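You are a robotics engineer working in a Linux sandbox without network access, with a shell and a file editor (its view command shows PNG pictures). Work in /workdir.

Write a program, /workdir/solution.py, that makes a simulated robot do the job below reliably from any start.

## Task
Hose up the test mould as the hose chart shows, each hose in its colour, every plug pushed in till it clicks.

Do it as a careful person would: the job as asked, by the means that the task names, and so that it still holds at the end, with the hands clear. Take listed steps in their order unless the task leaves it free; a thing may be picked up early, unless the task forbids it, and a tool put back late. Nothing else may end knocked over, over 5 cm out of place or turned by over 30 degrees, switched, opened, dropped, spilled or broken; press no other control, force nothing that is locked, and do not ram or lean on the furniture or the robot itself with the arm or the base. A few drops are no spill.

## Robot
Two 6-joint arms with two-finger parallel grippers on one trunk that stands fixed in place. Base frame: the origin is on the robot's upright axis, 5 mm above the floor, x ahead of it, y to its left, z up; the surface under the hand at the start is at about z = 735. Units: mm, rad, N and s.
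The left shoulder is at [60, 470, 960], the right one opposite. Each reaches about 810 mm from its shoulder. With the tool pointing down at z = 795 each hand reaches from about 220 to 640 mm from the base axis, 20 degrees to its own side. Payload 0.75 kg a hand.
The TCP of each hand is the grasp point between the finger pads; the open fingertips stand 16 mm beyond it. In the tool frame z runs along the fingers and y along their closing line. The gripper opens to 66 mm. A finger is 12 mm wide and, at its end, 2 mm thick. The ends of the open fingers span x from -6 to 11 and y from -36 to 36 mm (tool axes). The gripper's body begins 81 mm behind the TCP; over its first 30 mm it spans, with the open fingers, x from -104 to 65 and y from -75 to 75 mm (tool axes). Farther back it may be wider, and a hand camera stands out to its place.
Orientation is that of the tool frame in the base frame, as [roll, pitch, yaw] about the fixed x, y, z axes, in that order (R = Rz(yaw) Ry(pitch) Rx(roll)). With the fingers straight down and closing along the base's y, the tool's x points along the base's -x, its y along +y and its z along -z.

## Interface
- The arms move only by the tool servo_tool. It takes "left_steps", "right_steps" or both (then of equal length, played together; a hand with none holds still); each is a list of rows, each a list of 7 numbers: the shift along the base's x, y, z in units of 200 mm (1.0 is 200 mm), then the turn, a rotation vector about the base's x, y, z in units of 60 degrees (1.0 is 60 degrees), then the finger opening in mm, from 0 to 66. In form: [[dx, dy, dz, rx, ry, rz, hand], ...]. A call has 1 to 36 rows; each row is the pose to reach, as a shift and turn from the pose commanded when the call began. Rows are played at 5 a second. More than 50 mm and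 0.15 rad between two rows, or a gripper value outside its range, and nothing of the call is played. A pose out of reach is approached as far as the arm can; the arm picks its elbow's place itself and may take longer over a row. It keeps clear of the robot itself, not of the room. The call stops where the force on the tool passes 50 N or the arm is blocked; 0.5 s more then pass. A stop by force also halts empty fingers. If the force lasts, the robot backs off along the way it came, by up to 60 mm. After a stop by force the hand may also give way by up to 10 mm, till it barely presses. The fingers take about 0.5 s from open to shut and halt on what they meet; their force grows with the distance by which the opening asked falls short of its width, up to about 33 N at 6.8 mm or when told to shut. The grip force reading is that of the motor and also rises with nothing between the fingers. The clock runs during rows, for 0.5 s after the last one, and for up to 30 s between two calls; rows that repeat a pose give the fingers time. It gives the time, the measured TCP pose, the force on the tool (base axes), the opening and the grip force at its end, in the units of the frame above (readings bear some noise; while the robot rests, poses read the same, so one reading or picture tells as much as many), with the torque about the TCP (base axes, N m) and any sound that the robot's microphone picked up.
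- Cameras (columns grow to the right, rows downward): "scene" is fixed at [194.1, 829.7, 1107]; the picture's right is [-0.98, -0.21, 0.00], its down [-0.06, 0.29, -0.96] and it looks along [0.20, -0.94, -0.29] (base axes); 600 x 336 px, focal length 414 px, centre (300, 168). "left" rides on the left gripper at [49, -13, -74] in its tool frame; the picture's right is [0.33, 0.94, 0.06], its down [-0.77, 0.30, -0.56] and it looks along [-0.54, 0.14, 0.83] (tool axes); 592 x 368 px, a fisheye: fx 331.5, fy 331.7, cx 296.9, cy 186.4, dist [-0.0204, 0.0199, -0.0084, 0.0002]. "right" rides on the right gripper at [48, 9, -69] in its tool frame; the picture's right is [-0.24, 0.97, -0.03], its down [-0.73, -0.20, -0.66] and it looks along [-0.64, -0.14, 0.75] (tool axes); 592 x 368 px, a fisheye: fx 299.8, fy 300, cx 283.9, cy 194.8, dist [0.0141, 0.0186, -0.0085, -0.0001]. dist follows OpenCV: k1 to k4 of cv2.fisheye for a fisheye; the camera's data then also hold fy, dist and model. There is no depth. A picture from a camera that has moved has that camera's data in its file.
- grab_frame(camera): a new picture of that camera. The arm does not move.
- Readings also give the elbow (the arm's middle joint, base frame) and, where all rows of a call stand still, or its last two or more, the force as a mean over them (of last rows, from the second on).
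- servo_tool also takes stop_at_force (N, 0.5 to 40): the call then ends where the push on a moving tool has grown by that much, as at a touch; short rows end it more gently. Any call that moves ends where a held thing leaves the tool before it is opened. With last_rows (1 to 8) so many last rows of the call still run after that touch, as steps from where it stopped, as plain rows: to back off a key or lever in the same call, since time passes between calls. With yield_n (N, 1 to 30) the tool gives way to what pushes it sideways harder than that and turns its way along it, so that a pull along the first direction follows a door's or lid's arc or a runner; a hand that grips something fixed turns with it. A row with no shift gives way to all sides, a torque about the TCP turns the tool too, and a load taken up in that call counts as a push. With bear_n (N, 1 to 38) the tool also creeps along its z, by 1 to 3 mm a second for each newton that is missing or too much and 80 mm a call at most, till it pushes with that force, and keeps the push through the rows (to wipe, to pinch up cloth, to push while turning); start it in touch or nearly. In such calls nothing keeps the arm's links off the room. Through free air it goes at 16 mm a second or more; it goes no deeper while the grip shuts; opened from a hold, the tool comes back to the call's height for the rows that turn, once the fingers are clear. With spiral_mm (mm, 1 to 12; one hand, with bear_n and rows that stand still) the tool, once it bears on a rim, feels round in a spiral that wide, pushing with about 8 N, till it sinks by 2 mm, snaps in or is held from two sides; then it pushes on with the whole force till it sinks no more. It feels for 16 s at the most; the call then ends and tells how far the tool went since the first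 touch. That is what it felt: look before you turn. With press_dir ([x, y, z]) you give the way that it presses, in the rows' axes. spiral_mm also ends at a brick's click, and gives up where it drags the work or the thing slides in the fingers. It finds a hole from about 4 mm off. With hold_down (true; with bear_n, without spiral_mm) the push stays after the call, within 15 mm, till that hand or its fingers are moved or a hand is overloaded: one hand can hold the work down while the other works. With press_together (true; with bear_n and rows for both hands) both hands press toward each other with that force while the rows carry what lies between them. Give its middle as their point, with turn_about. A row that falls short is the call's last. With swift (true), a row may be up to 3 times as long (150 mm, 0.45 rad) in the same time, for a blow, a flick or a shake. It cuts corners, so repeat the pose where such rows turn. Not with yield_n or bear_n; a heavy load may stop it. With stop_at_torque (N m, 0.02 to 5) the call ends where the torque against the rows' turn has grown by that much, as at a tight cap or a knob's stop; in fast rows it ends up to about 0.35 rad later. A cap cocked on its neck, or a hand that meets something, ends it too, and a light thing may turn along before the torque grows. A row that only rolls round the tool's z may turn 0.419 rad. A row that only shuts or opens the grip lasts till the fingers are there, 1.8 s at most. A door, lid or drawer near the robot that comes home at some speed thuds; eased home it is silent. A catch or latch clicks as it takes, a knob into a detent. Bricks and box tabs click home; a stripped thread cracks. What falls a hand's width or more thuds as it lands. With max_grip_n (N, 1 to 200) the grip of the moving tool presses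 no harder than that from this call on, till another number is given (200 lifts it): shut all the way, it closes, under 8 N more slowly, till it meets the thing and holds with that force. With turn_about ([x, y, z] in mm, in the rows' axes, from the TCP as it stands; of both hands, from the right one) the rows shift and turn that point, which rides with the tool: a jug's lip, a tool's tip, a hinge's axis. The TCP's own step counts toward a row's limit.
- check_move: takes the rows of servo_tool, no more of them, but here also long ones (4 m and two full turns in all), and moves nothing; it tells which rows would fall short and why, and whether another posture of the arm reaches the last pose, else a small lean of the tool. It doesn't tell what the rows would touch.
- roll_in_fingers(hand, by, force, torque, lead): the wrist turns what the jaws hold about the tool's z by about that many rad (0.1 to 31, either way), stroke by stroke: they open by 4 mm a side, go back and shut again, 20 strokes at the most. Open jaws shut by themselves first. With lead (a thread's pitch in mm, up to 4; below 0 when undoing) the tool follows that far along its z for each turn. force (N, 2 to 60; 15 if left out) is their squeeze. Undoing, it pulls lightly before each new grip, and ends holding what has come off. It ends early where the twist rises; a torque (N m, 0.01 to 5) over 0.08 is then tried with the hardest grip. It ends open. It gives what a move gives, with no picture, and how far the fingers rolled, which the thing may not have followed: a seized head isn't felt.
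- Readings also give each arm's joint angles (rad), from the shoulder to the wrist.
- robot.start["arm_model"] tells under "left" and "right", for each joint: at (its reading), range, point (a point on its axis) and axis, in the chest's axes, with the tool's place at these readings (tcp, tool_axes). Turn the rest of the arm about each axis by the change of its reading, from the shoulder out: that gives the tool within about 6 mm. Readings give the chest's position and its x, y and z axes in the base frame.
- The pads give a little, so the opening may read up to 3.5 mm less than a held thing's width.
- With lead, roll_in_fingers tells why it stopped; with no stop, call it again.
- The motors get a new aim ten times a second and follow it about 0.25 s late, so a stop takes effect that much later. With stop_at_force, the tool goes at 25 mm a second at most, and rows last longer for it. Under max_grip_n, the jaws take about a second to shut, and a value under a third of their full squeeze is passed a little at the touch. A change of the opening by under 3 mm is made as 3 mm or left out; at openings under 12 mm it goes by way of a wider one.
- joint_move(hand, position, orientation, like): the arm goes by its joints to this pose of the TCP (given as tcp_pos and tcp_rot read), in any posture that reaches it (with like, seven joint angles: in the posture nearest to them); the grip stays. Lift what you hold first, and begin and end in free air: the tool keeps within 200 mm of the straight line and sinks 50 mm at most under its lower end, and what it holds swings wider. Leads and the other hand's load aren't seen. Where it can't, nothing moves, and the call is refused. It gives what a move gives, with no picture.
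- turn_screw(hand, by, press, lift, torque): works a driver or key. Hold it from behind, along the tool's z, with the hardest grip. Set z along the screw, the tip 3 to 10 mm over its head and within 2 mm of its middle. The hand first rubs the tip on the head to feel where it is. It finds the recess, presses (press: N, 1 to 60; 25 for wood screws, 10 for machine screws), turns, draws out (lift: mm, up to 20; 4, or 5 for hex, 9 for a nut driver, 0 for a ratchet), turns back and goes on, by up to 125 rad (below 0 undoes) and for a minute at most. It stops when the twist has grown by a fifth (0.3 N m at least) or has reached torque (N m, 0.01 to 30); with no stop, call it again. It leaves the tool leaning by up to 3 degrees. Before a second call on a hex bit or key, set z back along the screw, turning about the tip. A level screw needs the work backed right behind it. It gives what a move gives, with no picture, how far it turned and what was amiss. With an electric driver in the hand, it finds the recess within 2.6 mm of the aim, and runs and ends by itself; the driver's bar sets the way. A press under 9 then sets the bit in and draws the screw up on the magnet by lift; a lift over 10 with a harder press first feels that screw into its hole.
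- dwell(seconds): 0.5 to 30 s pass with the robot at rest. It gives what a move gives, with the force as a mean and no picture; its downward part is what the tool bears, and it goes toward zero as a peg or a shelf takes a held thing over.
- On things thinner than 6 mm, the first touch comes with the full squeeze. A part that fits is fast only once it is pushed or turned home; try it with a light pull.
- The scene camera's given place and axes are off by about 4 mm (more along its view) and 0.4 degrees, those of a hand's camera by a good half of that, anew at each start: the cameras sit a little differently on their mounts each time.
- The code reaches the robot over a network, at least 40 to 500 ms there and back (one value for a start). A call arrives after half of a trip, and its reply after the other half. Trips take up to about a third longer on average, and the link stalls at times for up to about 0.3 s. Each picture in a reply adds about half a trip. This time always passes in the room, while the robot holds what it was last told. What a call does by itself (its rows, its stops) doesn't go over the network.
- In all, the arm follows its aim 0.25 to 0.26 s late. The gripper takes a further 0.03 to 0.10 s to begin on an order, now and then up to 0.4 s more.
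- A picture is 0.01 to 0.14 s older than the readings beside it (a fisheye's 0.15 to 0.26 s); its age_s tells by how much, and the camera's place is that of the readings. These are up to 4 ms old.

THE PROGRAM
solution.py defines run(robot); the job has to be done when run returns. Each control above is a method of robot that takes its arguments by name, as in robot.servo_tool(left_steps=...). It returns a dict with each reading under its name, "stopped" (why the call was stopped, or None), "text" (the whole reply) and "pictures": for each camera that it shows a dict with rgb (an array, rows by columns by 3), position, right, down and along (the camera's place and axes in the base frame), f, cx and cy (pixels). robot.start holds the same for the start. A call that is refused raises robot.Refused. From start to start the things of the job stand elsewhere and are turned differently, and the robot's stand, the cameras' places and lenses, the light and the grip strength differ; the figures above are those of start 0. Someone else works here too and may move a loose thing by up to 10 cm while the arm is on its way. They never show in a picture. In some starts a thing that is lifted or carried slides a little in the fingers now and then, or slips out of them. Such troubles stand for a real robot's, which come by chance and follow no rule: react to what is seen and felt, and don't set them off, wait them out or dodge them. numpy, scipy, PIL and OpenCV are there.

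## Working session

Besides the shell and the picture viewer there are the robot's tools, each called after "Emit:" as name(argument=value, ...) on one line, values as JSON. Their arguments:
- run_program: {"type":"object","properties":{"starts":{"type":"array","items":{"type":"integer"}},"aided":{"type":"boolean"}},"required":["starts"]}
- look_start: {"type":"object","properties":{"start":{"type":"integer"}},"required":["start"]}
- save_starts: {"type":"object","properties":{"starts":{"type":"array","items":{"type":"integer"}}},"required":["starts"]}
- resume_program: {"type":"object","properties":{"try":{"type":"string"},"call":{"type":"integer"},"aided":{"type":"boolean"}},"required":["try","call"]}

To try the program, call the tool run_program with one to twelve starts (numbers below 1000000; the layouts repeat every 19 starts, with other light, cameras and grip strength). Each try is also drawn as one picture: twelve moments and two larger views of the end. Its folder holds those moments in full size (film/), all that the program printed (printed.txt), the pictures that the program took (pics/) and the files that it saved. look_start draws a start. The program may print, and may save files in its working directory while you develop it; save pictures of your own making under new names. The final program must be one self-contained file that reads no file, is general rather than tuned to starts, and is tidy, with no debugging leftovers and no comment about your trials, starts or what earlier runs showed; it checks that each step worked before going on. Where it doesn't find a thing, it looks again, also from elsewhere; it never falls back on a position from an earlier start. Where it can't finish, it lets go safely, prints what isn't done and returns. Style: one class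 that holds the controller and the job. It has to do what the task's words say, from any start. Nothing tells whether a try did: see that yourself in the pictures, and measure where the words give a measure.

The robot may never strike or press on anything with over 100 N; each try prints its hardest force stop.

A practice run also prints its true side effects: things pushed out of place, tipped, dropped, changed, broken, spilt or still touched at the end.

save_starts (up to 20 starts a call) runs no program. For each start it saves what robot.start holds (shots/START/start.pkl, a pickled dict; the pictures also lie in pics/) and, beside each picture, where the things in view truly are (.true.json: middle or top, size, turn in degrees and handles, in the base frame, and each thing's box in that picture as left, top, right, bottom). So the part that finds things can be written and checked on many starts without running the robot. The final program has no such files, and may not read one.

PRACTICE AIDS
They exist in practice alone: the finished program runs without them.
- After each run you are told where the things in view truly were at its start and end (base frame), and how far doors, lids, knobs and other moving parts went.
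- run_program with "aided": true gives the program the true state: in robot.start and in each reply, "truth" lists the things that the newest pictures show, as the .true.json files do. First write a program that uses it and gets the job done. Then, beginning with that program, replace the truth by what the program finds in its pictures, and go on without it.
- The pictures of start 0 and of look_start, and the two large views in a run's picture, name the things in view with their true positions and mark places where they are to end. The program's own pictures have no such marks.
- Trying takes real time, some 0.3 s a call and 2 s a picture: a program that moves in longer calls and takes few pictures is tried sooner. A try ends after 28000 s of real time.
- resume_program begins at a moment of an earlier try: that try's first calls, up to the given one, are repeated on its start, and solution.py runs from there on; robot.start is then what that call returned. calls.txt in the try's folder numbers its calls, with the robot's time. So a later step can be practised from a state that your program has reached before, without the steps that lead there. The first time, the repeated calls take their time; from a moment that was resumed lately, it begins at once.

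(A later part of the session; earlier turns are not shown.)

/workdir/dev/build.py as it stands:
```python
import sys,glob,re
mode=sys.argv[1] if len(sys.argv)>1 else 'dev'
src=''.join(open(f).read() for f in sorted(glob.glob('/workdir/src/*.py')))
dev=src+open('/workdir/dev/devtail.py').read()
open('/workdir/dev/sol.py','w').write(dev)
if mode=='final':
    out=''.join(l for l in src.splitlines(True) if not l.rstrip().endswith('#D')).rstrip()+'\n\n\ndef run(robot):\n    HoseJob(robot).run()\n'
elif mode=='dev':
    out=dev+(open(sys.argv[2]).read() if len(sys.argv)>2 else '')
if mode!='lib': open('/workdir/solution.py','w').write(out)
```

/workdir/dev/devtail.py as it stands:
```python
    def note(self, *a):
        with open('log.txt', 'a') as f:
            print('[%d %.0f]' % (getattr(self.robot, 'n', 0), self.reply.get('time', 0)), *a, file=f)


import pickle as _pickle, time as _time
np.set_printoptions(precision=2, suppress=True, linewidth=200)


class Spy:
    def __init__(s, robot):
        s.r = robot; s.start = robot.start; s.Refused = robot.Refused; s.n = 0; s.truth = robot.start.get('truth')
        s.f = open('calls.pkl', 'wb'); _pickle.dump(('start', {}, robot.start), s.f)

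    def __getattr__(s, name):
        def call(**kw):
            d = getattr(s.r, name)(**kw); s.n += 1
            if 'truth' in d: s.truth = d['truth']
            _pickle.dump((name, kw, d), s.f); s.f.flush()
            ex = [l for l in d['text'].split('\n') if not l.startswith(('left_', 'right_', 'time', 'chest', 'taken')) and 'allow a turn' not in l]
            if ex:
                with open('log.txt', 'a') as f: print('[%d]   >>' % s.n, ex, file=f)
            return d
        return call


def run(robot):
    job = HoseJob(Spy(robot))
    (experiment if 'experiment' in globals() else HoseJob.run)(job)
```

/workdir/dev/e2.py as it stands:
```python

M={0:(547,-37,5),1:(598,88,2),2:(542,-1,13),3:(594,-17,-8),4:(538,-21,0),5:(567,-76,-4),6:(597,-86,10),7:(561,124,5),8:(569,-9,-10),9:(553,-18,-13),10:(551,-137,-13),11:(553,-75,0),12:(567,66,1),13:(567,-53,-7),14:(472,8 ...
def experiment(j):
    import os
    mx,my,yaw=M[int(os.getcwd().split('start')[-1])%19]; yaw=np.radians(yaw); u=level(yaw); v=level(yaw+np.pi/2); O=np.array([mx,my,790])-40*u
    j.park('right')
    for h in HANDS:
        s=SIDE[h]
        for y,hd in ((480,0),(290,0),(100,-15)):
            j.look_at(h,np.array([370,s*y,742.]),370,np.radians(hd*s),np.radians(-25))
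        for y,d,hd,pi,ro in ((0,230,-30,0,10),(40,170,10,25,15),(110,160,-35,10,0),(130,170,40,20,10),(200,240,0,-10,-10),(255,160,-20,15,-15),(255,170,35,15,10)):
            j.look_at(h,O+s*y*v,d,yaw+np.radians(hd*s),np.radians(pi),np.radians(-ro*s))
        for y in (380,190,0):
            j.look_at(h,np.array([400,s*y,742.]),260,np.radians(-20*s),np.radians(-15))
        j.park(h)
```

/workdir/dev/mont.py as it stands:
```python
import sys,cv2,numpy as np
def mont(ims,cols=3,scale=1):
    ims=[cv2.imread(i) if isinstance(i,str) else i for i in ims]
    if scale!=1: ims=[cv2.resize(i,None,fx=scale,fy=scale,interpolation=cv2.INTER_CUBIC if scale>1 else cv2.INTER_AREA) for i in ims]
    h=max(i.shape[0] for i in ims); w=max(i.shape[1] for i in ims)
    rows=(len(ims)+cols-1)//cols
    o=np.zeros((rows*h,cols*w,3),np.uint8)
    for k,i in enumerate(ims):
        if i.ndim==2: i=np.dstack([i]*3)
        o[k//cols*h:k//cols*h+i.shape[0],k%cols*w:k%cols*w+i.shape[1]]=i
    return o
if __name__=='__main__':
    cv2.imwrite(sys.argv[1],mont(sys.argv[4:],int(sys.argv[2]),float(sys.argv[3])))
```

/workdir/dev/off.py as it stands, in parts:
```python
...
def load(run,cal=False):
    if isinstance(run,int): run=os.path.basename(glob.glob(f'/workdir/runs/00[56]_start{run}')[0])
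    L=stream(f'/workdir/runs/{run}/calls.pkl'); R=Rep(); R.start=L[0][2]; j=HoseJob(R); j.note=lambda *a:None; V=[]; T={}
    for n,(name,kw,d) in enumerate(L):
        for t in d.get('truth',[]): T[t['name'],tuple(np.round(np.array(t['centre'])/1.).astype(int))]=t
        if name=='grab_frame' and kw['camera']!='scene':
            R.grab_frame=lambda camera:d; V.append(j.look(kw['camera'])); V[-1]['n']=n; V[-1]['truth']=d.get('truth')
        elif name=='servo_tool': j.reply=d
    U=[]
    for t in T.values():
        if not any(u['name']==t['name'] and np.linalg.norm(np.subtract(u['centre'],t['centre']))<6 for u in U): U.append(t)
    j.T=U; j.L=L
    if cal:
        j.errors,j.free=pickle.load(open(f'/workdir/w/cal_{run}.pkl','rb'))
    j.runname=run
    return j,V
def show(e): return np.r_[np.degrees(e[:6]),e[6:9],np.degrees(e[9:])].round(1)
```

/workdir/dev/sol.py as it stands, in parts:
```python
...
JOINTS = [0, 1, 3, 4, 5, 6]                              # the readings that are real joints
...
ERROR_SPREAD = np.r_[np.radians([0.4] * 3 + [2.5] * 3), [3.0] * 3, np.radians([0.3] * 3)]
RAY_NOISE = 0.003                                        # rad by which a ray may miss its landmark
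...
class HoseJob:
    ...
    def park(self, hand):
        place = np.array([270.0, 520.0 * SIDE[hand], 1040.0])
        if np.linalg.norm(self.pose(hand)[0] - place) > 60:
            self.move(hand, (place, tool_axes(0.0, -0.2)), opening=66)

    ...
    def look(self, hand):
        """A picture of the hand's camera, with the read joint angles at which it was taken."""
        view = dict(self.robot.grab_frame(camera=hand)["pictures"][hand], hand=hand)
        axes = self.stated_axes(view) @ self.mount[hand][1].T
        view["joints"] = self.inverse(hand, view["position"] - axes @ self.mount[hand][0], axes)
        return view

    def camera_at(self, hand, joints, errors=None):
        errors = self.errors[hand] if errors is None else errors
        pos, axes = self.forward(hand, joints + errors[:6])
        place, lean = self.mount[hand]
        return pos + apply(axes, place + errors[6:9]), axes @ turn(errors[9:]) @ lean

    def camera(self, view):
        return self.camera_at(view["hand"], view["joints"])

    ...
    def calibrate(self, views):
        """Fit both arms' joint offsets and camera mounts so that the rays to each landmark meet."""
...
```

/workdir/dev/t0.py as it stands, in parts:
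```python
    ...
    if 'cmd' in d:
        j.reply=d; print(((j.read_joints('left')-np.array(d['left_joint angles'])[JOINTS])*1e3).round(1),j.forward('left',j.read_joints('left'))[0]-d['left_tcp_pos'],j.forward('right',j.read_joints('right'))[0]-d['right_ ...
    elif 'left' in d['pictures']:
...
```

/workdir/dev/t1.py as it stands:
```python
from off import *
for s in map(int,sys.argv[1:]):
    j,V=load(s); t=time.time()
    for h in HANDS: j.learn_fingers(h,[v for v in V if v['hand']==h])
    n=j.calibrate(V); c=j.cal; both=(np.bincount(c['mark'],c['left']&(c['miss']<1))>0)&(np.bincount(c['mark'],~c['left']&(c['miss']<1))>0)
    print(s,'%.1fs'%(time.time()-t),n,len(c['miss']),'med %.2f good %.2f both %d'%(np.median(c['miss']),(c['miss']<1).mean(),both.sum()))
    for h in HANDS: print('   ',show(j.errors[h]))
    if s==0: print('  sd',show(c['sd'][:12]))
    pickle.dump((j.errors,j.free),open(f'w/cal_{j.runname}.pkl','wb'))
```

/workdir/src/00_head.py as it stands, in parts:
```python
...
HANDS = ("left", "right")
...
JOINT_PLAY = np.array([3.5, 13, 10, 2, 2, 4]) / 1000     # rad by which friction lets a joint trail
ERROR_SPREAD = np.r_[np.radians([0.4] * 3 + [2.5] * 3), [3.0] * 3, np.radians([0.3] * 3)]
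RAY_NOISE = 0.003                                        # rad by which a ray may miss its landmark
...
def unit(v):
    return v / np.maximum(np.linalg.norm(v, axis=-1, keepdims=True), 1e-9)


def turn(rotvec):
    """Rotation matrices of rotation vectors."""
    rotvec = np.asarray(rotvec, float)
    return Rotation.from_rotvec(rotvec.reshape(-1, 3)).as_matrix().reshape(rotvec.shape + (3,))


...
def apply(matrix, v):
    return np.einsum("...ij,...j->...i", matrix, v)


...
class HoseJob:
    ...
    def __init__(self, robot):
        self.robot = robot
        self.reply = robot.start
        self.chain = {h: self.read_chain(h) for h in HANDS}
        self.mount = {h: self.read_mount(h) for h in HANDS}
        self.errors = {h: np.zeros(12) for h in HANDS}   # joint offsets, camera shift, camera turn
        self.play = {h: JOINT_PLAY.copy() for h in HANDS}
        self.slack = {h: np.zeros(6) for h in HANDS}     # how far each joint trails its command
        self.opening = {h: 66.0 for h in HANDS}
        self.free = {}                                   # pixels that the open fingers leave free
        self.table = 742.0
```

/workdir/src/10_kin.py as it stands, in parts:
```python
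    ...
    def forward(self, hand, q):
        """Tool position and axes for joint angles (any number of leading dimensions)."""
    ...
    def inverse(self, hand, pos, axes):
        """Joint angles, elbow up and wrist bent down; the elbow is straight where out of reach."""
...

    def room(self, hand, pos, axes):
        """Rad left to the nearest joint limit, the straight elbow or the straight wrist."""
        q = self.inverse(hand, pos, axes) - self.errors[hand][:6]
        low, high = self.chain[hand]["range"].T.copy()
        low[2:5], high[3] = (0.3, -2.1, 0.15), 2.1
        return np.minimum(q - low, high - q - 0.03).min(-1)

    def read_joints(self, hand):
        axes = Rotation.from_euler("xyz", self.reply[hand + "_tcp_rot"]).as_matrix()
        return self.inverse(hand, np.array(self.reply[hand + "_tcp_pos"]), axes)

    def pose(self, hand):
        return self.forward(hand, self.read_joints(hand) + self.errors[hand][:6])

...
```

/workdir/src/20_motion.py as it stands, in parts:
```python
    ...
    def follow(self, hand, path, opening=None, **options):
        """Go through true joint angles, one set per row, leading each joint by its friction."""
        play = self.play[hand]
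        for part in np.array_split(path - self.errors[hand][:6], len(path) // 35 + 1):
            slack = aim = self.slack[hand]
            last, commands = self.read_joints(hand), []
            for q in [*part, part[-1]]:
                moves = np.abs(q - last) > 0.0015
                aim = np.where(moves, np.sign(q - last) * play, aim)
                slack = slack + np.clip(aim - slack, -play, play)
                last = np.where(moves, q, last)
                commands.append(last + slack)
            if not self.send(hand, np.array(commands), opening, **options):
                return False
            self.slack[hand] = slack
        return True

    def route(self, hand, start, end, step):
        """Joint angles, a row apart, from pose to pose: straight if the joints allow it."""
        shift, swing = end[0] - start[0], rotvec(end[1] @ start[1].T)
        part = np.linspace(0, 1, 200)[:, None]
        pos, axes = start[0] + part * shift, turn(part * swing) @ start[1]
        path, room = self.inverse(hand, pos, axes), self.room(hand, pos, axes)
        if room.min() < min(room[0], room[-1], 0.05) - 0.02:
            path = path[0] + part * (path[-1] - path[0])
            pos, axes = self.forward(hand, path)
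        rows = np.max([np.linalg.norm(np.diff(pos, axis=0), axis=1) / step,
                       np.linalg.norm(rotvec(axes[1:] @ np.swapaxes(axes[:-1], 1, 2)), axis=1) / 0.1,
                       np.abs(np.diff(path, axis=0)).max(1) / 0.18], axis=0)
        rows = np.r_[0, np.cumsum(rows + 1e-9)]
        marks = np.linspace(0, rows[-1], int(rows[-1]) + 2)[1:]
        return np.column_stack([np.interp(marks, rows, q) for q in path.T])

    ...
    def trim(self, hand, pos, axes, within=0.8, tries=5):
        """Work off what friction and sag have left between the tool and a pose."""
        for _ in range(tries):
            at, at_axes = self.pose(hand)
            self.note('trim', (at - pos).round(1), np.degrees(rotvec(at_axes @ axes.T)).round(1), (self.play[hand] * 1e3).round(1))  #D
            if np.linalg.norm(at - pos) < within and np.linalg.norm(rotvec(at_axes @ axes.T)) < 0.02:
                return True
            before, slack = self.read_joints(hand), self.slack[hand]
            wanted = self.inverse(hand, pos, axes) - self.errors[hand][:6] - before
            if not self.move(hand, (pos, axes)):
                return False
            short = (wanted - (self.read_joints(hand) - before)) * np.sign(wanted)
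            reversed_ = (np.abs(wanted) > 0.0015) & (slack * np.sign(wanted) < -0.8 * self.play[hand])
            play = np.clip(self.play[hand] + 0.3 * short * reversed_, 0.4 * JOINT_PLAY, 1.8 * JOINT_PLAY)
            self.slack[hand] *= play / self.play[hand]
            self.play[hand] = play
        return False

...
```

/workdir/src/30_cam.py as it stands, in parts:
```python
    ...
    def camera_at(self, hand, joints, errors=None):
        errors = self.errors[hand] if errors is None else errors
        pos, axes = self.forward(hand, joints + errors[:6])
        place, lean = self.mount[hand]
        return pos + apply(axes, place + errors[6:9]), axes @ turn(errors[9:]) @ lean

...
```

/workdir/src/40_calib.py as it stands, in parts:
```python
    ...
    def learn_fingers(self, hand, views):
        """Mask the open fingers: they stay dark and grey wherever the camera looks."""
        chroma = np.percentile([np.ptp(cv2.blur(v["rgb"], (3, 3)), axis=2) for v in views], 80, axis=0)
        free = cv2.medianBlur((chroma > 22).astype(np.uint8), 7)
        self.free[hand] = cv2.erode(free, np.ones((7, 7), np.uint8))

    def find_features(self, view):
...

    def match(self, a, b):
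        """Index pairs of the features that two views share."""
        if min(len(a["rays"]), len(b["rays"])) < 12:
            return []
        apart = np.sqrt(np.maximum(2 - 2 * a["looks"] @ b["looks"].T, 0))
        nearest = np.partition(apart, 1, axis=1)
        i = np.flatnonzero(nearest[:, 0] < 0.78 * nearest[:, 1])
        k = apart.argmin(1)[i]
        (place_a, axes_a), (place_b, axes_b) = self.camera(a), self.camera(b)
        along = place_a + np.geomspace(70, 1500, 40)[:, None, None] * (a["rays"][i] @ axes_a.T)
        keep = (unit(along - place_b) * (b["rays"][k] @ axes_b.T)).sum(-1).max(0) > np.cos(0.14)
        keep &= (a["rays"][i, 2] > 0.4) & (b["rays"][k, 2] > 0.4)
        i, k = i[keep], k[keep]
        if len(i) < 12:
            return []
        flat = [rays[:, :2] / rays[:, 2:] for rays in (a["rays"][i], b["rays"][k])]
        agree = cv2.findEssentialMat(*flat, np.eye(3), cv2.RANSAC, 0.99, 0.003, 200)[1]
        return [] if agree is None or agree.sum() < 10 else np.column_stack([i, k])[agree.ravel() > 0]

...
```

View /workdir/w/a.png

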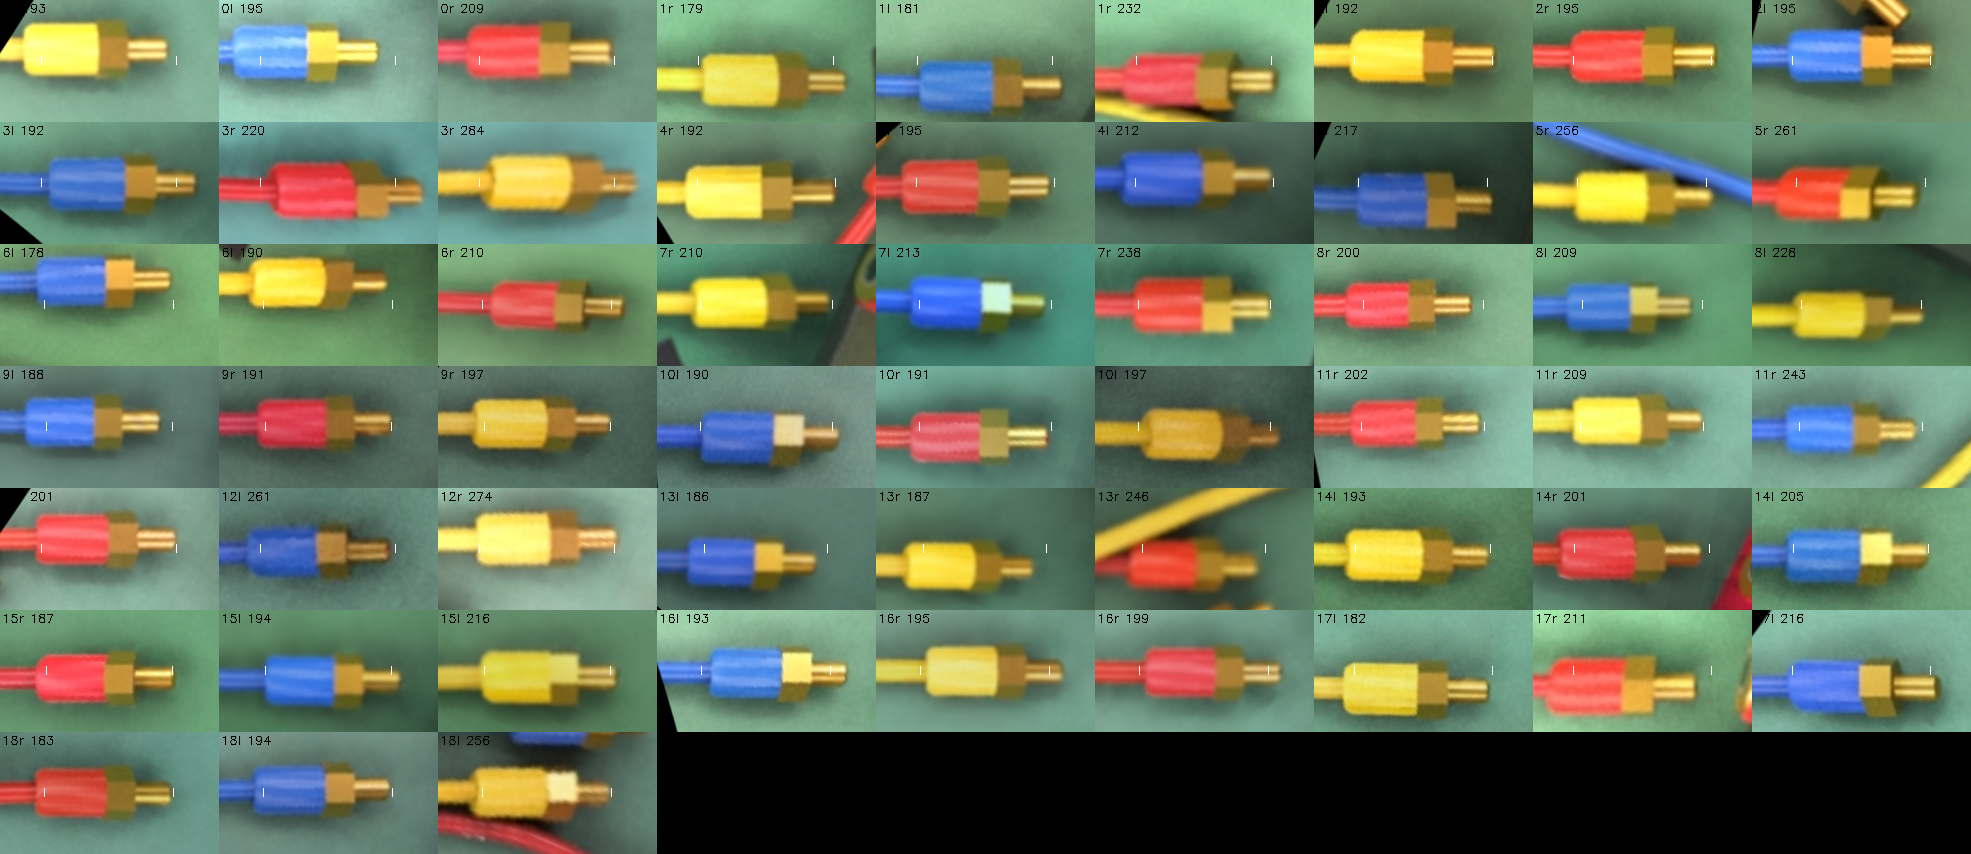

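```bash
cd /workdir && python3 - <<'EOF'
import re
def sub(f,a,b,n=1):
    s=open(f).read(); assert a in s,(f,a); open(f,'w').write(s.replace(a,b))
sub('src/00_head.py',"np.radians([0.3] * 3)]","np.radians([0.3] * 3), [4.0] * 3]")
sub('src/00_head.py',"np.zeros(12) for h in HANDS}   # joint offsets, camera shift, camera turn","np.zeros(15) for h in HANDS}   # joint offsets, camera shift and turn, arm shift")
sub('src/10_kin.py','''    def room(self, hand, pos, axes):''','''    def pose_at(self, hand, joints, errors=None):
        """The true tool pose at these read joint angles."""
        errors = self.errors[hand] if errors is None else errors
        pos, axes = self.forward(hand, joints + errors[:6])
        return pos + errors[12:], axes

    def joints_for(self, hand, pos, axes):
        """The joint angles that are read at this true tool pose."""
        return self.inverse(hand, pos - self.errors[hand][12:], axes) - self.errors[hand][:6]

    def room(self, hand, pos, axes):''')
sub('src/10_kin.py',"q = self.inverse(hand, pos, axes) - self.errors[hand][:6]","q = self.joints_for(hand, pos, axes)")
sub('src/10_kin.py',"return self.forward(hand, self.read_joints(hand) + self.errors[hand][:6])","return self.pose_at(hand, self.read_joints(hand))")
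sub('src/20_motion.py',"np.array_split(path - self.errors[hand][:6], ","np.array_split(path, ")
sub('src/20_motion.py',"Go through true joint angles","Go through read joint angles")
sub('src/20_motion.py',"path, room = self.inverse(hand, pos, axes)","path, room = self.joints_for(hand, pos, axes)")
sub('src/20_motion.py',"pos, axes = self.forward(hand, path)","pos, axes = self.pose_at(hand, path)")
sub('src/20_motion.py',"self.inverse(hand, pos, axes) - self.errors[hand][:6] - before","self.joints_for(hand, pos, axes) - before")
sub('src/30_cam.py',"self.forward(hand, joints + errors[:6])","self.pose_at(hand, joints, errors)")
sub('src/30_cam.py',"turn(errors[9:])","turn(errors[9:12])")
sub('dev/off.py',"np.degrees(e[9:])]","np.degrees(e[9:12]),e[12:]]")
sub('dev/t1.py',"[:12]","[:15]")
EOF
cat > dev/ed.py <<'EOF'
def sub(f,a,b):
    f='/workdir/'+f; s=open(f).read(); assert s.count(a)==1,(f,a,s.count(a)); open(f,'w').write(s.replace(a,b))
EOF
cat >> ~/.bashrc <<'EOF'
export OMP_NUM_THREADS=1 OPENBLAS_NUM_THREADS=1
EOF
sed -i '1i import os; os.environ["OMP_NUM_THREADS"]=os.environ["OPENBLAS_NUM_THREADS"]="1"' dev/off.py
python3 dev/build.py lib; (python3 dev/t1.py 0 1 2 3 4 5 6 7 8 9 > w/c1.txt & python3 dev/t1.py 10 11 12 13 14 15 16 17 18 > w/c2.txt; wait; cat w/c1.txt w/c2.txt)
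```

```text
0 3.4s 350 1432 med 0.63 good 0.57 both 51
    [ 0.3 -0.1 -0.1 -3.   2.7  3.3 -0.7 -1.7  0.4 -0.   0.1 -0.  -1.1 -1.  -3.3]
    [ 0.2  0.3 -0.4  0.7  1.1  2.5 -7.8 -0.5  4.   0.5  0.3  0.   1.1  1.   3.3]
  sd [0.2 0.2 0.2 0.1 0.2 0.3 0.3 0.5 0.7 0.1 0.1 0.3 3.4 3.  3.1]
1 4.0s 227 770 med 0.44 good 0.61 both 37
    [-0.2  0.  -0.5  1.8 -2.1 -0.7 -1.1  2.   2.3  0.2  0.2 -0.  -2.3  1.6 -1. ]
    [-0.6 -0.   0.1  0.6  0.6  2.  -0.   1.7 -1.5  0.3 -0.1  0.   2.3 -1.6  1. ]
2 4.2s 384 1319 med 0.40 good 0.68 both 51
    [-0.  -0.1 -0.  -1.5  0.1 -0.1  0.1  2.8 -4.7  0.1  0.1 -0.  -3.9  0.8 -0.1]
    [-0.7 -0.1  0.1  3.6 -0.7 -2.3  0.4 -2.2 -0.7  0.2  0.1 -0.   3.9 -0.8  0.1]
3 3.8s 300 977 med 0.35 good 0.70 both 90
    [-0.1 -0.3 -0.   0.6 -0.3  0.1 -1.7 -0.8 -0.6  0.1  0.1  0.   2.3 -1.6  1.2]
    [ 0.3 -0.2 -0.3 -2.4 -0.1  4.7 -2.1 -0.2  2.3  0.2 -0.1  0.1 -2.3  1.6 -1.2]
4 4.1s 388 1426 med 0.45 good 0.65 both 56
    [ 1.2  0.1  0.1 -4.5  0.3 -1.4 -0.2 -1.6  2.4  0.2  0.1  0.  -2.5 -2.3 -0.3]
    [ 0.8  0.5 -0.6 -2.5  1.9  0.8 -4.8  1.   1.6  0.2  0.1 -0.   2.5  2.3  0.3]
5 3.5s 416 1392 med 0.54 good 0.62 both 73
    [-0.3 -0.   0.1  2.6 -2.6 -0.   0.5  0.9  1.1 -0.   0.2 -0.  -1.6  2.7  0.7]
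    [-0.6 -0.3 -0.1  0.5  1.6 -1.4  0.7  0.3 -2.4 -0.   0.1 -0.   1.6 -2.7 -0.7]
6 3.5s 180 976 med 0.61 good 0.57 both 19
    [ 0.4  0.5 -0.5 -3.5  2.2 -0.1  4.5  0.9 -1.2 -0.2  0.1 -0.  -5.5  6.2 -0.8]
    [ -0.5   0.2  -0.6   1.8   4.1  -1.5 -10.1   9.1   0.4  -0.    0.8  -0.1   5.5  -6.2   0.8]
7 3.9s 323 1441 med 0.41 good 0.69 both 70
    [-0.4 -0.2  0.8  1.5 -0.7  3.7 -2.6  1.2  4.1  0.2  0.1 -0.1  2.   0.4 -0.7]
    [-0.1  0.1  0.3  0.5 -0.8 -1.1 -1.5 -1.2  0.  -0.4  0.1 -0.  -2.  -0.4  0.7]
8 3.2s 349 971 med 0.31 good 0.75 both 45
    [-0.   0.1  0.1  0.3  0.7 -1.2  1.8  0.4  0.2 -0.1 -0.1  0.   0.3  0.7  0.8]
    [ 0.   0.1 -0.2 -0.1  1.2 -1.4 -1.4 -0.5 -3.2  0.1  0.1 -0.  -0.3 -0.7 -0.8]
9 3.8s 244 1081 med 0.41 good 0.66 both 37
    [-0.3 -0.  -0.6  0.9  2.5  0.3  2.6 -1.4 -0.7 -0.1  0.1  0.   3.7 -1.  -1. ]
    [ 0.3 -0.1  0.2 -1.6  0.  -0.4  2.4  0.8 -0.9  0.  -0.2 -0.  -3.7  1.   1. ]
10 3.4s 247 1113 med 0.39 good 0.72 both 73
    [-0.5 -0.   0.   2.9 -1.1  0.5 -0.9 -1.6 -4.3  0.3  0.1  0.   2.2  0.6  1.1]
    [-0.1  0.1 -0.2 -1.2  0.6 -0.3 -3.1  0.2  5.  -0.2  0.1 -0.  -2.2 -0.6 -1.1]
11 3.6s 356 1071 med 0.41 good 0.67 both 49
    [ 0.9  0.5 -0.2 -3.5  1.4  0.6 -0.1  0.2 -4.5  0.1  0.1 -0.   1.4 -1.8 -0.6]
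    [ 1.2  0.3  0.1 -3.4 -0.3  1.4 -0.6 -0.5 -0.5 -0.  -0.   0.  -1.4  1.8  0.6]
12 3.5s 388 1206 med 0.33 good 0.75 both 75
    [-0.7 -0.1 -0.1  1.6  1.8  2.9  0.6  2.2 -1.2 -0.2  0.  -0.1  1.7  2.4 -0.8]
    [-0.4 -0.1 -0.3  2.4  0.   2.3 -1.   2.5 -2.5  0.1 -0.   0.  -1.7 -2.4  0.8]
13 3.5s 351 1172 med 0.52 good 0.61 both 79
    [ 0.6  0.4  0.1 -1.3 -0.7 -2.5  0.9  0.6  3.5 -0.3  0.   0.  -4.5  0.9  1.2]
    [-0.2  0.4 -0.1  0.2  2.7  1.2  0.4  0.2  0.8  0.4 -0.1  0.   4.5 -0.9 -1.2]
14 4.1s 494 1512 med 0.41 good 0.69 both 71
    [ 0.4  0.1  0.3 -0.7 -1.   1.   1.1 -2.4  2.   0.3 -0.3  0.  -0.1 -0.9  0.8]
    [ 0.4  0.5 -0.1 -2.4  0.8 -1.7  1.5  1.7 -2.  -0.3 -0.1 -0.   0.1  0.9 -0.8]
15 3.2s 225 750 med 0.40 good 0.63 both 16
    [-0.  -0.1 -0.   2.  -0.8  1.1  0.9  0.8 -0.8  0.1  0.3 -0.   3.5 -0.8  1.2]
    [ 0.5  0.   0.  -3.2 -0.6 -1.9 -0.6  1.6 -0.4  0.1  0.1 -0.  -3.5  0.8 -1.2]
16 3.8s 416 1324 med 0.37 good 0.74 both 55
    [-0.  -0.  -0.3  0.6 -1.1  0.  -1.3  0.8  2.8 -0.1  0.2 -0.  -0.   0.1 -0.6]
    [-0.   0.  -0.2 -0.6 -0.1  2.4 -0.4 -0.8  3.9  0.1  0.3  0.   0.  -0.1  0.6]
17 3.5s 309 912 med 0.42 good 0.69 both 34
    [-0.1 -0.2 -0.1  1.4 -1.9  1.  -0.1 -1.1  1.3  0.1 -0.  -0.  -6.   2.4 -1. ]
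    [-1.1  0.2 -0.   2.4  2.7 -0.5 -0.7 -2.1  2.1  0.1  0.1  0.   6.  -2.4  1. ]
18 3.7s 258 1041 med 0.41 good 0.68 both 46
    [-0.   0.2 -0.1 -0.   0.8 -2.3  2.6 -0.5 -1.6 -0.  -0.3  0.  -0.5  1.3  1.3]
    [-0.1 -0.1  0.   1.2  0.5  1.  -3.   0.5 -0.1  0.2 -0.1  0.   0.5 -1.3 -1.3]
```

```bash
cd /workdir && cat > dev/t3.py <<'EOF'
from off import *
for s in map(int,sys.argv[1:]):
    j,V=load(s,True); j.calibrate(V); c=j.cal
    print(s)
    for i,v in enumerate(V):
        j.reply=j.L[v['n']-1][2]; q=j.read_joints(v['hand']); m=c['miss'][c['owner']==i]
        print('  ',v['hand'][0],v['age_s'],((v['joints']-q)*1e3).round(1),len(m),np.median(m).round(2) if len(m) else 0, j.L[v['n']][2]['text'][:60] if i==0 else '')
EOF
python3 dev/t3.py 6 8
```

```text
6
   l 0.175 [ 1.5 -0.6  1.  -0.7 -0.3  1.8] 0 0 taken
   l 0.186 [ 0.1 -0.1  0.2 -0.5  0.3 -0.8] 20 0.58 
   l 0.177 [-0.5 -1.3  1.7 -0.1 -1.  -0.6] 72 0.51 
   l 0.178 [ 0.5 -1.2  2.4 -0.9 -2.1  0.9] 51 0.65 
   l 0.177 [ 0.2 -0.7  1.3  1.  -1.3 -0.2] 50 0.37 
   l 0.178 [-0.  -2.5  5.3 -0.6 -3.6 -0.9] 53 4.58 
   l 0.177 [-0.  -0.5  0.9  1.6 -0.5  0.5] 56 0.25 
   l 0.178 [ 0.4 -3.8  6.8 -0.2 -3.2  0.7] 75 0.49 
   l 0.189 [-0.3 -0.6  0.5  0.2 -0.7  0.6] 28 0.18 
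   l 0.19 [ 0.2 -0.6  1.8  0.7 -2.6 -0.2] 51 0.27 
   l 0.179 [ 0.5 -1.   1.   0.1 -0.3  0.6] 9 2.59 
   l 0.18 [ 1.2 -1.   1.2 -1.4 -0.3  2. ] 46 1.04 
   l 0.171 [ 0.  -2.3  6.   0.8 -4.1 -0.7] 54 0.54 
   r 0.221 [-0.2  0.2  0.4  1.1 -1.2  0.4] 4 24.82 
   r 0.245 [ 0.9 -0.9  1.5  0.6 -1.2  0.8] 12 1.99 
   r 0.246 [-0.4 -2.8  5.1  0.  -3.3 -0.4] 27 2.36 
   r 0.223 [ 0.2  0.5  0.  -0.2 -0.4 -0.8] 48 11.61 
   r 0.247 [ 0.2  0.3  1.5 -0.  -4.  -1. ] 37 0.34 
   r 0.248 [ 0.4 -2.3  6.1 -1.3 -3.7  0.6] 65 0.21 
   r 0.247 [ 0.3  0.4  0.7 -0.2 -1.   0.8] 50 4.69 
   r 0.248 [-1.4  0.   1.5  1.6 -1.5 -0. ] 33 6.09 
   r 0.239 [ 0.4  0.2  0.9 -1.3 -1.1 -0.5] 31 15.96 
   r 0.229 [-0.3 -1.1  3.3  0.3 -3.7  0.3] 39 0.16 
   r 0.229 [-1.1 -0.2  1.5  0.7 -1.3 -2. ] 5 0.29 
   r 0.23 [-0.7  1.1 -1.   0.2  0.8 -1.2] 3 1.27 
   r 0.231 [ 0.   0.2  0.5 -0.7 -1.1 -1.1] 30 0.62 
8
   l 0.154 [ 0.3  0.1 -1.8 -2.5  0.8 -0.7] 1 0.66 taken
   l 0.184 [-0.9  1.3 -2.   0.7  1.5 -0.6] 5 41.55 
   l 0.167 [-0.3  1.6 -2.2 -0.1  1.   1. ] 41 0.58 
   l 0.159 [ 0.4  0.2 -1.4 -1.   0.6  0.4] 68 0.35 
   l 0.165 [-0.6  0.3 -0.8  0.7 -0.4 -1. ] 71 0.23 
   l 0.171 [-0.3 -0.1  0.9  0.7 -0.4 -0.6] 64 0.46 
   l 0.173 [ 0.1 -0.3  0.6 -0.4 -0.2  0.1] 72 0.24 
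   l 0.151 [ 0.4 -1.1  1.4 -1.1 -0.6 -0.9] 47 0.38 
   l 0.169 [-0.4  0.6 -2.3  0.8  1.3  0.2] 36 0.44 
   l 0.172 [ 0.8  0.1 -0.2 -0.9  0.3  1.1] 42 0.3 
   l 0.175 [ 0.4  0.  -0.7 -0.1 -0.1 -0.3] 1 0.01 
   l 0.155 [-0.2  1.3 -1.8 -0.6  0.7 -0.4] 11 4.66 
   l 0.168 [-0.2 -1.1  1.9  0.  -1.1 -0.6] 30 0.3 
   r 0.212 [-0.2  2.2 -1.6  0.2 -0.5  1.1] 2 11.18 
   r 0.208 [-0.5 -1.4  0.7  0.6  0.4  0. ] 29 0.53 
   r 0.202 [-0.   0.8 -1.6  0.4  1.8  1. ] 48 0.47 
   r 0.198 [-0.7  0.2 -1.1  1.8 -1.8 -1.2] 52 0.26 
   r 0.212 [-0.1 -1.1  1.8  0.2 -0.7 -1.1] 65 0.28 
   r 0.226 [  0.1   6.3 -12.5   3.7   9.2  -1.8] 38 0.35 
   r 0.215 [-0.5 -0.5  1.  -0.4 -0.1 -0. ] 60 0.22 
   r 0.22 [ 0.2  2.1 -2.8 -1.   4.  -0.7] 45 0.29 
   r 0.207 [-0.1  0.6 -2.2  0.7  2.3  1.6] 34 0.23 
   r 0.229 [-0.3 -1.6  1.  -1.6 -0.4  1.1] 44 0.2 
   r 0.199 [-3.3  0.4 -0.7  1.3  2.  -2.1] 9 75.09 
   r 0.215 [-0.6 -0.3 -0.5 -0.  -0.2 -0.2] 33 0.62 
   r 0.219 [-0.2  1.5  4.9  1.  -6.   0.5] 35 0.31 
```

```bash
cd /workdir && cp src/40_calib.py w/40_calib_tracks.py && for f in w/cal_*.pkl; do cp $f ${f/cal_/calT_}; done; python3 - <<'EOF'
s=open('src/40_calib.py').read()
s=s[:s.index("    def match(self")]+'''    def match(self, a, b, gate):
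        """Camera rays of the features that look alike in two views and meet within the gate."""
        (place_a, axes_a), (place_b, axes_b) = self.camera(a), self.camera(b)
        base = np.linalg.norm(place_b - place_a)
        if min(len(a["rays"]), len(b["rays"])) < 8 or base < 30:
            return np.zeros((0, 2, 3))
        rays_a, rays_b, across = a["rays"] @ axes_a.T, b["rays"] @ axes_b.T, unit(place_b - place_a)
        angle_a, angle_b = np.arccos(rays_a @ across)[:, None], np.arccos(rays_b @ across)
        meet = np.abs(unit(np.cross(across, rays_a)) @ rays_b.T) < gate
        meet &= (angle_b - angle_a > -gate) & (angle_b - angle_a < 1.3)
        apart = np.where(meet, np.sqrt(np.maximum(2 - 2 * a["looks"] @ b["looks"].T, 0)), 0.6)
        nearest, k = np.partition(apart, 1, axis=1), apart.argmin(1)
        sure = (nearest[:, 0] < 0.75 * nearest[:, 1]) & (apart.argmin(0)[k] == np.arange(len(k)))
        return np.stack([a["rays"][sure], b["rays"][k[sure]]], 1)

    def calibrate(self, views):
        """Fit both arms' errors so that the rays to shared features meet; gives each hand's support."""
        for view in views:
            self.find_features(view)
        joints = np.array([view["joints"] for view in views])
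        is_left = np.array([view["hand"] == "left" for view in views])
        pairs = list(itertools.combinations(range(len(views)), 2))
        spread = np.tile(ERROR_SPREAD, 2)

        def misses(x):
            left, right = (self.camera_at(h, joints, e) for h, e in zip(HANDS, np.split(x * spread, 2)))
            place = np.where(is_left[:, None], left[0], right[0])[owners]
            rays = apply(np.where(is_left[:, None, None], left[1], right[1])[owners], local)
            normals = np.cross((place[:, 1] - place[:, 0])[:, None], rays)
            return (normals[:, 0] * rays[:, 1]).sum(1) / np.sqrt((normals ** 2).sum((1, 2))) / RAY_NOISE

        x = np.concatenate([self.errors[h] for h in HANDS]) / spread
        for gate in (0.15, 0.05, 0.015):
            found = [self.match(views[m], views[n], gate) for m, n in pairs]
            local, owners = np.concatenate(found), np.repeat(pairs, [len(f) for f in found], axis=0)
            for tolerance in np.maximum(np.geomspace(0.6, 0.08, 10) * gate / RAY_NOISE, 1.0):
                miss = misses(x)
                trust = 1 / (1 + (miss / tolerance) ** 2)
                slope = np.array([trust * (misses(x + dx) - miss) / 1e-3 for dx in 1e-3 * np.eye(len(x))])
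                x -= np.linalg.solve(slope @ slope.T + tolerance ** 2 * np.eye(len(x)),
                                     slope @ (trust * miss) + tolerance ** 2 * x)
            self.errors = dict(zip(HANDS, np.split(x * spread, 2)))
        good = is_left[owners[np.abs(misses(x)) < 1]]
        self.cal = dict(sd=np.sqrt(np.diag(np.linalg.inv(slope @ slope.T + np.eye(len(x))))) * spread, miss=np.abs(misses(x)), owners=owners, left=is_left[owners])  #D
        return {"left": good.sum(), "right": (~good).sum()}

'''
open('src/40_calib.py','w').write(s)
EOF
cat > dev/t1.py <<'EOF'
from off import *
for s in map(int,sys.argv[1:]):
    j,V=load(s); t=time.time()
    for h in HANDS: j.learn_fingers(h,[v for v in V if v['hand']==h])
    n=j.calibrate(V); c=j.cal; E=pickle.load(open(f'w/calT_{j.runname}.pkl','rb'))[0]
    print(s,'%.1fs'%(time.time()-t),[int(a) for a in n.values()],len(c['miss']),'med %.2f good %.2f both %d'%(np.median(c['miss']),(c['miss']<1).mean(),((c['left'].sum(1)==1)&(c['miss']<1)).sum()),'maxdiff',[np.abs(show(j.errors[h]-E[h]))[k].max() for h in HANDS for k in (slice(0,6),slice(6,9))].__repr__().replace('np.float64',''))
    if s==6:
        for h in HANDS: print('   ',show(j.errors[h]))
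        print('  sd',show(c['sd'][:15]))
    pickle.dump((j.errors,j.free),open(f'w/cal_{j.runname}.pkl','wb'))
EOF
python3 dev/build.py lib; (python3 dev/t1.py 0 1 2 3 4 5 6 7 8 9 > w/c1.txt & python3 dev/t1.py 10 11 12 13 14 15 16 17 18 > w/c2.txt; wait; cat w/c1.txt w/c2.txt)
```

```text
0 4.0s [2051, 2861] 3904 med 0.65 good 0.63 both 409 maxdiff [(0.3), (1.2), (0.2), (0.3)]
1 4.8s [2137, 1889] 3104 med 0.62 good 0.65 both 417 maxdiff [(0.2), (0.6), (0.1), (0.3)]
2 4.7s [3757, 2707] 4588 med 0.47 good 0.70 both 515 maxdiff [(0.4), (0.5), (0.3), (0.6)]
3 4.5s [2316, 2366] 3254 med 0.47 good 0.72 both 730 maxdiff [(0.1), (0.5), (0.1), (0.6)]
4 4.6s [2770, 3950] 4748 med 0.51 good 0.71 both 516 maxdiff [(0.3), (0.5), (0.1), (0.4)]
5 5.0s [2702, 2942] 4290 med 0.66 good 0.66 both 608 maxdiff [(0.1), (1.0), (0.1), (0.7)]
6 4.4s [2382, 1060] 3023 med 0.79 good 0.57 both 238 maxdiff [(0.1), (0.6), (0.7), (16.1)]
    [ 0.3  0.6 -0.6 -3.5  2.3 -0.2  4.5  0.9 -1.8 -0.2  0.1 -0.  -6.2  1.7 -1. ]
    [-0.7  0.1 -1.3  1.4  4.2 -1.8  1.6  5.6 16.5  1.2 -0.5 -0.1  6.2 -1.7  1. ]
  sd [0.2 0.1 0.1 0.  0.1 0.3 0.2 0.3 0.3 0.  0.  0.3 3.4 2.9 3. ]
7 5.2s [4429, 2441] 4622 med 0.46 good 0.74 both 667 maxdiff [(0.2), (0.3), (0.3), (1.1)]
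8 4.2s [2229, 2461] 3230 med 0.45 good 0.73 both 459 maxdiff [(0.1), (0.3), (0.0), (0.1)]
9 4.4s [1976, 2784] 3543 med 0.55 good 0.67 both 422 maxdiff [(0.3), (1.6), (0.2), (0.2)]
10 4.2s [2062, 3542] 3971 med 0.50 good 0.71 both 600 maxdiff [(0.1), (0.4), (0.1), (0.4)]
11 4.3s [2656, 2792] 3903 med 0.54 good 0.70 both 536 maxdiff [(0.3), (0.3), (0.3), (0.5)]
12 4.7s [2939, 3083] 4154 med 0.43 good 0.72 both 649 maxdiff [(0.1), (0.9), (0.1), (0.2)]
13 4.0s [2019, 2357] 3571 med 0.73 good 0.61 both 525 maxdiff [(0.4), (4.4), (0.3), (1.5)]
14 4.8s [3595, 3415] 4909 med 0.50 good 0.71 both 613 maxdiff [(0.2), (0.3), (0.2), (0.4)]
15 4.2s [2066, 1790] 2750 med 0.54 good 0.70 both 290 maxdiff [(0.4), (1.2), (0.1), (1.1)]
16 4.8s [2839, 3673] 4450 med 0.48 good 0.73 both 469 maxdiff [(0.3), (0.3), (0.1), (0.1)]
17 4.8s [2336, 2212] 3558 med 0.66 good 0.64 both 380 maxdiff [(0.2), (0.4), (0.6), (0.9)]
18 4.5s [3214, 2044] 3859 med 0.57 good 0.68 both 488 maxdiff [(0.4), (0.1), (0.5), (0.7)]
```

```bash
cd /workdir && cat > dev/t3.py <<'EOF'
from off import *
# test extra model terms: lag (picture taken before the end of motion), gravity sag, backlash
def fit(j,V,pairs,local,owners,terms):
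    joints=np.array([v['joints'] for v in V]); il=np.array([v['hand']=='left' for v in V])
    F=[np.array([v[t] for v in V]) for t in terms]
    spread=np.tile(np.r_[ERROR_SPREAD,np.ones(6*len(terms))],2)
    def misses(x):
        out=[]
        for h,e in zip(HANDS,np.split(x*spread,2)):
            q=joints+sum(f*e[15+6*k:21+6*k] for k,f in enumerate(F)); out.append(j.camera_at(h,q,e[:15]))
        left,right=out
        place = np.where(il[:, None], left[0], right[0])[owners]
        rays = apply(np.where(il[:, None, None], left[1], right[1])[owners], local)
        normals = np.cross((place[:, 1] - place[:, 0])[:, None], rays)
        return (normals[:, 0] * rays[:, 1]).sum(1) / np.sqrt((normals ** 2).sum((1, 2))) / RAY_NOISE
    x=np.concatenate([np.r_[j.errors[h],np.zeros(6*len(terms))] for h in HANDS])/spread
    for tol in np.maximum(np.geomspace(6,.5,16),1):
        miss = misses(x); trust = 1 / (1 + (miss / tol) ** 2)
        slope = np.array([trust * (misses(x + dx) - miss) / 1e-3 for dx in 1e-3 * np.eye(len(x))])
        x -= np.linalg.solve(slope @ slope.T + tol** 2 * np.eye(len(x)), slope @ (trust * miss) + tol** 2 * x)
    m=misses(x); c=m**2/(1+m**2)
    for h,e,sel in zip(HANDS,np.split(x*spread,2),(il[owners].all(1),~il[owners].any(1))):
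        print('  ',h[0],terms,'%.3f'%c[sel].mean(),show(e[:15])[:9],e[15:].round(1))
for s in sys.argv[1:]:
    j,V=load(int(s) if s.isdigit() else s,True); print(s)
    last={h:np.array(j.robot.start[h+'_joint angles'])[JOINTS] for h in HANDS}
    for v in V:
        h=v['hand']; k=v['n']-1
        while j.L[k][0]!='servo_tool': k-=1
        rows=np.array(j.L[k][1][h+'_steps']); p,R=j.forward(h,v['joints']); a=rows[max(-len(rows),-6)]; b=rows[-1]
        q=j.inverse(h,p+200*(a-b)[:3],turn(a[3:6]*np.pi/3)@turn(b[3:6]*np.pi/3).T@R)
        v['lag']=(q-v['joints'])*.01; v['back']=np.sign(q-v['joints'])*.0175
        z=lambda q:j.forward(h,q)[0][2]+(j.forward(h,q)[1]@[10,0,-90])[2]
        g=np.array([(z(v['joints']+d)-z(v['joints']))/1e-3 for d in 1e-3*np.eye(6)]); v['sag']=-g/np.array([1,500,300,100,100,10])*.0175; v['gs']=-np.tanh(g/np.array([1,500,300,100,100,10])*10)*.0175
    pairs = list(itertools.combinations(range(len(V)), 2))
    found = [j.match(V[m], V[n], .06) for m, n in pairs]
    local, owners = np.concatenate(found), np.repeat(pairs, [len(f) for f in found], axis=0)
    for t in ([],['lag'],['back'],['sag'],['gs']): fit(j,V,pairs,local,owners,t)
EOF
(python3 dev/t3.py 6 13 > w/c1.txt & python3 dev/t3.py 0 8 > w/c2.txt; wait; cat w/c1.txt w/c2.txt)
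```

```text
6
0Traceback (most recent call last):
  File "/workdir/dev/t3.py", line 36, in <module>
    found = [j.match(V[m], V[n], .06) for m, n in pairs]
             ~~~~~~~^^^^^^^^^^^^^^^^^
  File "/workdir/dev/sol.py", line 324, in match
    if min(len(a["rays"]), len(b["rays"])) < 8 or base < 30:
               ~^^^^^^^^
KeyError: 'rays'
Traceback (most recent call last):
  File "/workdir/dev/t3.py", line 36, in <module>
    found = [j.match(V[m], V[n], .06) for m, n in pairs]
             ~~~~~~~^^^^^^^^^^^^^^^^^
  File "/workdir/dev/sol.py", line 324, in match
    if min(len(a["rays"]), len(b["rays"])) < 8 or base < 30:
               ~^^^^^^^^
KeyError: 'rays'
```

```bash
cd /workdir && sed -i "s/        h=v\['hand'\]; k=v/        j.find_features(v); h=v['hand']; k=v/" dev/t3.py; (python3 dev/t3.py 6 13 > w/c1.txt & python3 dev/t3.py 0 8 > w/c2.txt; wait; cat w/c1.txt w/c2.txt)
```

```text
6
   l [] 0.458 [ 0.2  0.5 -0.5 -3.4  2.3 -0.1  4.6  0.7 -1.3] []
   r [] 0.668 [-0.7  0.1 -1.2  1.2  4.1 -1.9  0.3  4.7 13.1] []
   l ['lag'] 0.444 [ 0.3  0.5 -0.2 -3.4  2.1 -0.   4.3  1.1 -1.4] [-0.4 -0.5 -0.5  0.6 -0.5  0.4]
   r ['lag'] 0.606 [-0.5  0.2 -1.1  1.2  3.6 -1.1 -1.4  5.3  2.7] [-1.4  0.6 -0.5  0.2 -3.6  0.5]
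   l ['back'] 0.432 [ 0.3  0.5 -0.3 -3.4  2.1  0.2  5.6 -0.3 -0.5] [-0.1 -0.1 -0.1 -0.  -0.   0.1]
   r ['back'] 0.556 [-0.3  0.5 -0.1  1.1  2.3 -1.7 -2.   4.7 -4.8] [ 0.2  0.   0.3 -0.2 -0.4  0.1]
   l ['sag'] 0.453 [ 0.1  0.4 -0.4 -3.4  2.4 -0.1  4.4  1.1 -1.3] [ 0.  -0.  -0.1  0.3  0.   0.2]
   r ['sag'] 0.576 [-0.7  0.5 -0.2  1.6  4.2 -1.3  3.3  1.8  2.1] [ 0.   1.1 -3.4 -0.2 -2.8  0.5]
   l ['gs'] 0.447 [ 0.   0.1 -0.  -3.2  2.1  0.   4.4  1.  -3.1] [ 0.   0.7 -0.2  0.1 -0.1  0.2]
   r ['gs'] 0.603 [-0.5  0.  -0.1  1.3  1.2 -2.  -2.5  2.4  5.2] [ 0.   0.1 -0.4  0.4 -1.5  0.1]
13
   l [] 0.566 [ 0.6  0.3  0.1 -1.5 -0.3 -2.3  1.9 -0.2 -1.5] []
   r [] 0.401 [-0.1  0.8 -0.4  0.2  3.1  1.2 -0.3 -0.5 -0.8] []
   l ['lag'] 0.469 [ 0.5  0.5 -0.6 -1.4  0.2 -2.5  2.3  0.1 -0.3] [ 0.5 -0.6  0.8  0.1  2.   0.5]
   r ['lag'] 0.363 [-0.2  0.3 -0.1  0.1  3.   1.2  0.2 -0.3  0. ] [-0.3  0.9  0.9  0.1  0.4  0. ]
   l ['back'] 0.437 [ 0.6  0.1  0.5 -1.4 -0.7 -2.4  2.9  0.4  1.2] [ 0.1 -0.   0.1 -0.1  0.2  0.1]
   r ['back'] 0.377 [-0.1  0.8 -0.1  0.3  3.1  1.2  0.4 -0.3 -1.1] [-0.  -0.   0.   0.  -0.1  0.1]
   l ['sag'] 0.525 [ 0.6  0.1  0.1 -1.9 -0.1 -2.2  1.5  0.2 -0.8] [ 0.   0.  -0.1 -0.7  0.6 -0.5]
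   r ['sag'] 0.398 [-0.1  0.7  0.   0.2  3.3  1.2 -0.3 -0.6 -0.9] [ 0.   0.  -0.7 -0.1  0.2 -0.4]
   l ['gs'] 0.494 [ 0.5  0.  -0.  -1.6 -0.1 -2.2  2.5 -1.   2.3] [ 0.   0.2 -0.1 -0.1  0.3 -0. ]
   r ['gs'] 0.399 [-0.1  0.1 -0.1  0.2  3.1  1.2 -0.4 -0.7 -1.3] [ 0.   0.8 -0.3 -0.  -0.  -0.1]
0
   l [] 0.603 [ 0.4 -0.2 -0.6 -2.7  2.9  3.4 -0.9 -1.5  1.6] []
   r [] 0.392 [ 0.1  0.6 -0.4  0.8  1.2  2.5 -7.5 -0.4  4.1] []
   l ['lag'] 0.570 [ 0.3 -0.1 -0.4 -3.   2.3  2.9  1.4 -1.4  0.9] [-0.2 -0.8  0.8  0.4 -0.1 -0.1]
   r ['lag'] 0.368 [ 0.   0.2 -0.   0.7  0.7  2.3 -7.5 -0.9  4.7] [-0.2  0.2  0.1  2.1 -0.2  0.2]
   l ['back'] 0.583 [ 0.3 -0.3  0.3 -2.8  2.2  3.4  1.2 -2.4  0.6] [-0.1 -0.  -0.  -0.2 -0.2 -0.1]
   r ['back'] 0.376 [ 0.1  0.6 -0.1  0.7  0.9  2.3 -7.7 -0.9  4.5] [-0.  -0.   0.   0.1  0.   0. ]
   l ['sag'] 0.588 [ 0.5  0.5 -0.1 -2.7  3.2  3.3 -0.4 -1.1  3.1] [ 0.  -0.5 -0.8 -0.2  0.5 -1.4]
   r ['sag'] 0.381 [ 0.2  0.1 -0.2  0.8  1.1  2.3 -7.6 -1.1  4.2] [ 0.   0.3 -0.1  0.3 -0.2 -0.4]
   l ['gs'] 0.600 [ 0.4 -0.  -0.1 -2.5  2.8  3.2 -0.9 -1.3  2. ] [ 0.  -0.1 -0.5  0.2 -0.  -0.2]
   r ['gs'] 0.391 [ 0.1  0.1 -0.1  0.8  1.3  2.4 -7.6 -1.   4.7] [ 0.   0.7 -0.4  0.1  0.  -0.1]
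8
   l [] 0.400 [-0.   0.1  0.1  0.4  0.6 -1.2  2.2  0.   0.5] []
   r [] 0.394 [ 0.   0.1 -0.1 -0.1  1.2 -1.4 -1.2 -0.4 -3.3] []
   l ['lag'] 0.396 [-0.  -0.   0.2  0.5  0.6 -1.2  2.4  0.1  0.5] [ 0.1 -0.5 -0.3 -0.2 -0.2  0. ]
   r ['lag'] 0.387 [ 0.   0.1 -0.  -0.1  1.2 -1.4 -1.  -0.1 -3.1] [-0.4 -0.   0.2  0.5  0.  -0.1]
   l ['back'] 0.398 [-0.   0.   0.2  0.4  0.6 -1.2  2.3 -0.1  0.5] [-0. -0. -0. -0. -0. -0.]
   r ['back'] 0.386 [ 0.   0.2 -0.1 -0.   1.2 -1.4 -1.3  0.2 -3.7] [-0.  0.  0.  0. -0. -0.]
   l ['sag'] 0.398 [-0.  -0.3  0.   0.4  0.8 -1.2  1.8  0.   0.3] [ 0.   0.2  0.1 -0.1 -0.  -0.2]
   r ['sag'] 0.390 [ 0.   0.3  0.  -0.1  1.3 -1.4 -1.1 -0.3 -3.9] [-0.  -0.1 -0.3 -0.1  0.   0.1]
   l ['gs'] 0.399 [-0.   0.  -0.   0.4  0.8 -1.2  1.9  0.1  1.1] [ 0.   0.1 -0.   0.   0.  -0.1]
   r ['gs'] 0.391 [ 0.   0.  -0.  -0.1  1.3 -1.4 -1.2 -0.4 -4.1] [-0.   0.1 -0.1 -0.  -0.1  0. ]
```

```bash
cd /workdir && python3 - <<'EOF'
s=open('dev/e2.py').read()
s=s.replace("    j.park('right')\n","""    old=j.look_at
    def la(h,*a):
        old(h,*a); j.reply=j.robot.dwell(seconds=1.5); j.look(h)
    j.look_at=la
    j.park('right')
""")
open('dev/e3.py','w').write(s)
EOF
python3 dev/build.py dev dev/e3.py
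```

```text
(no output)
```

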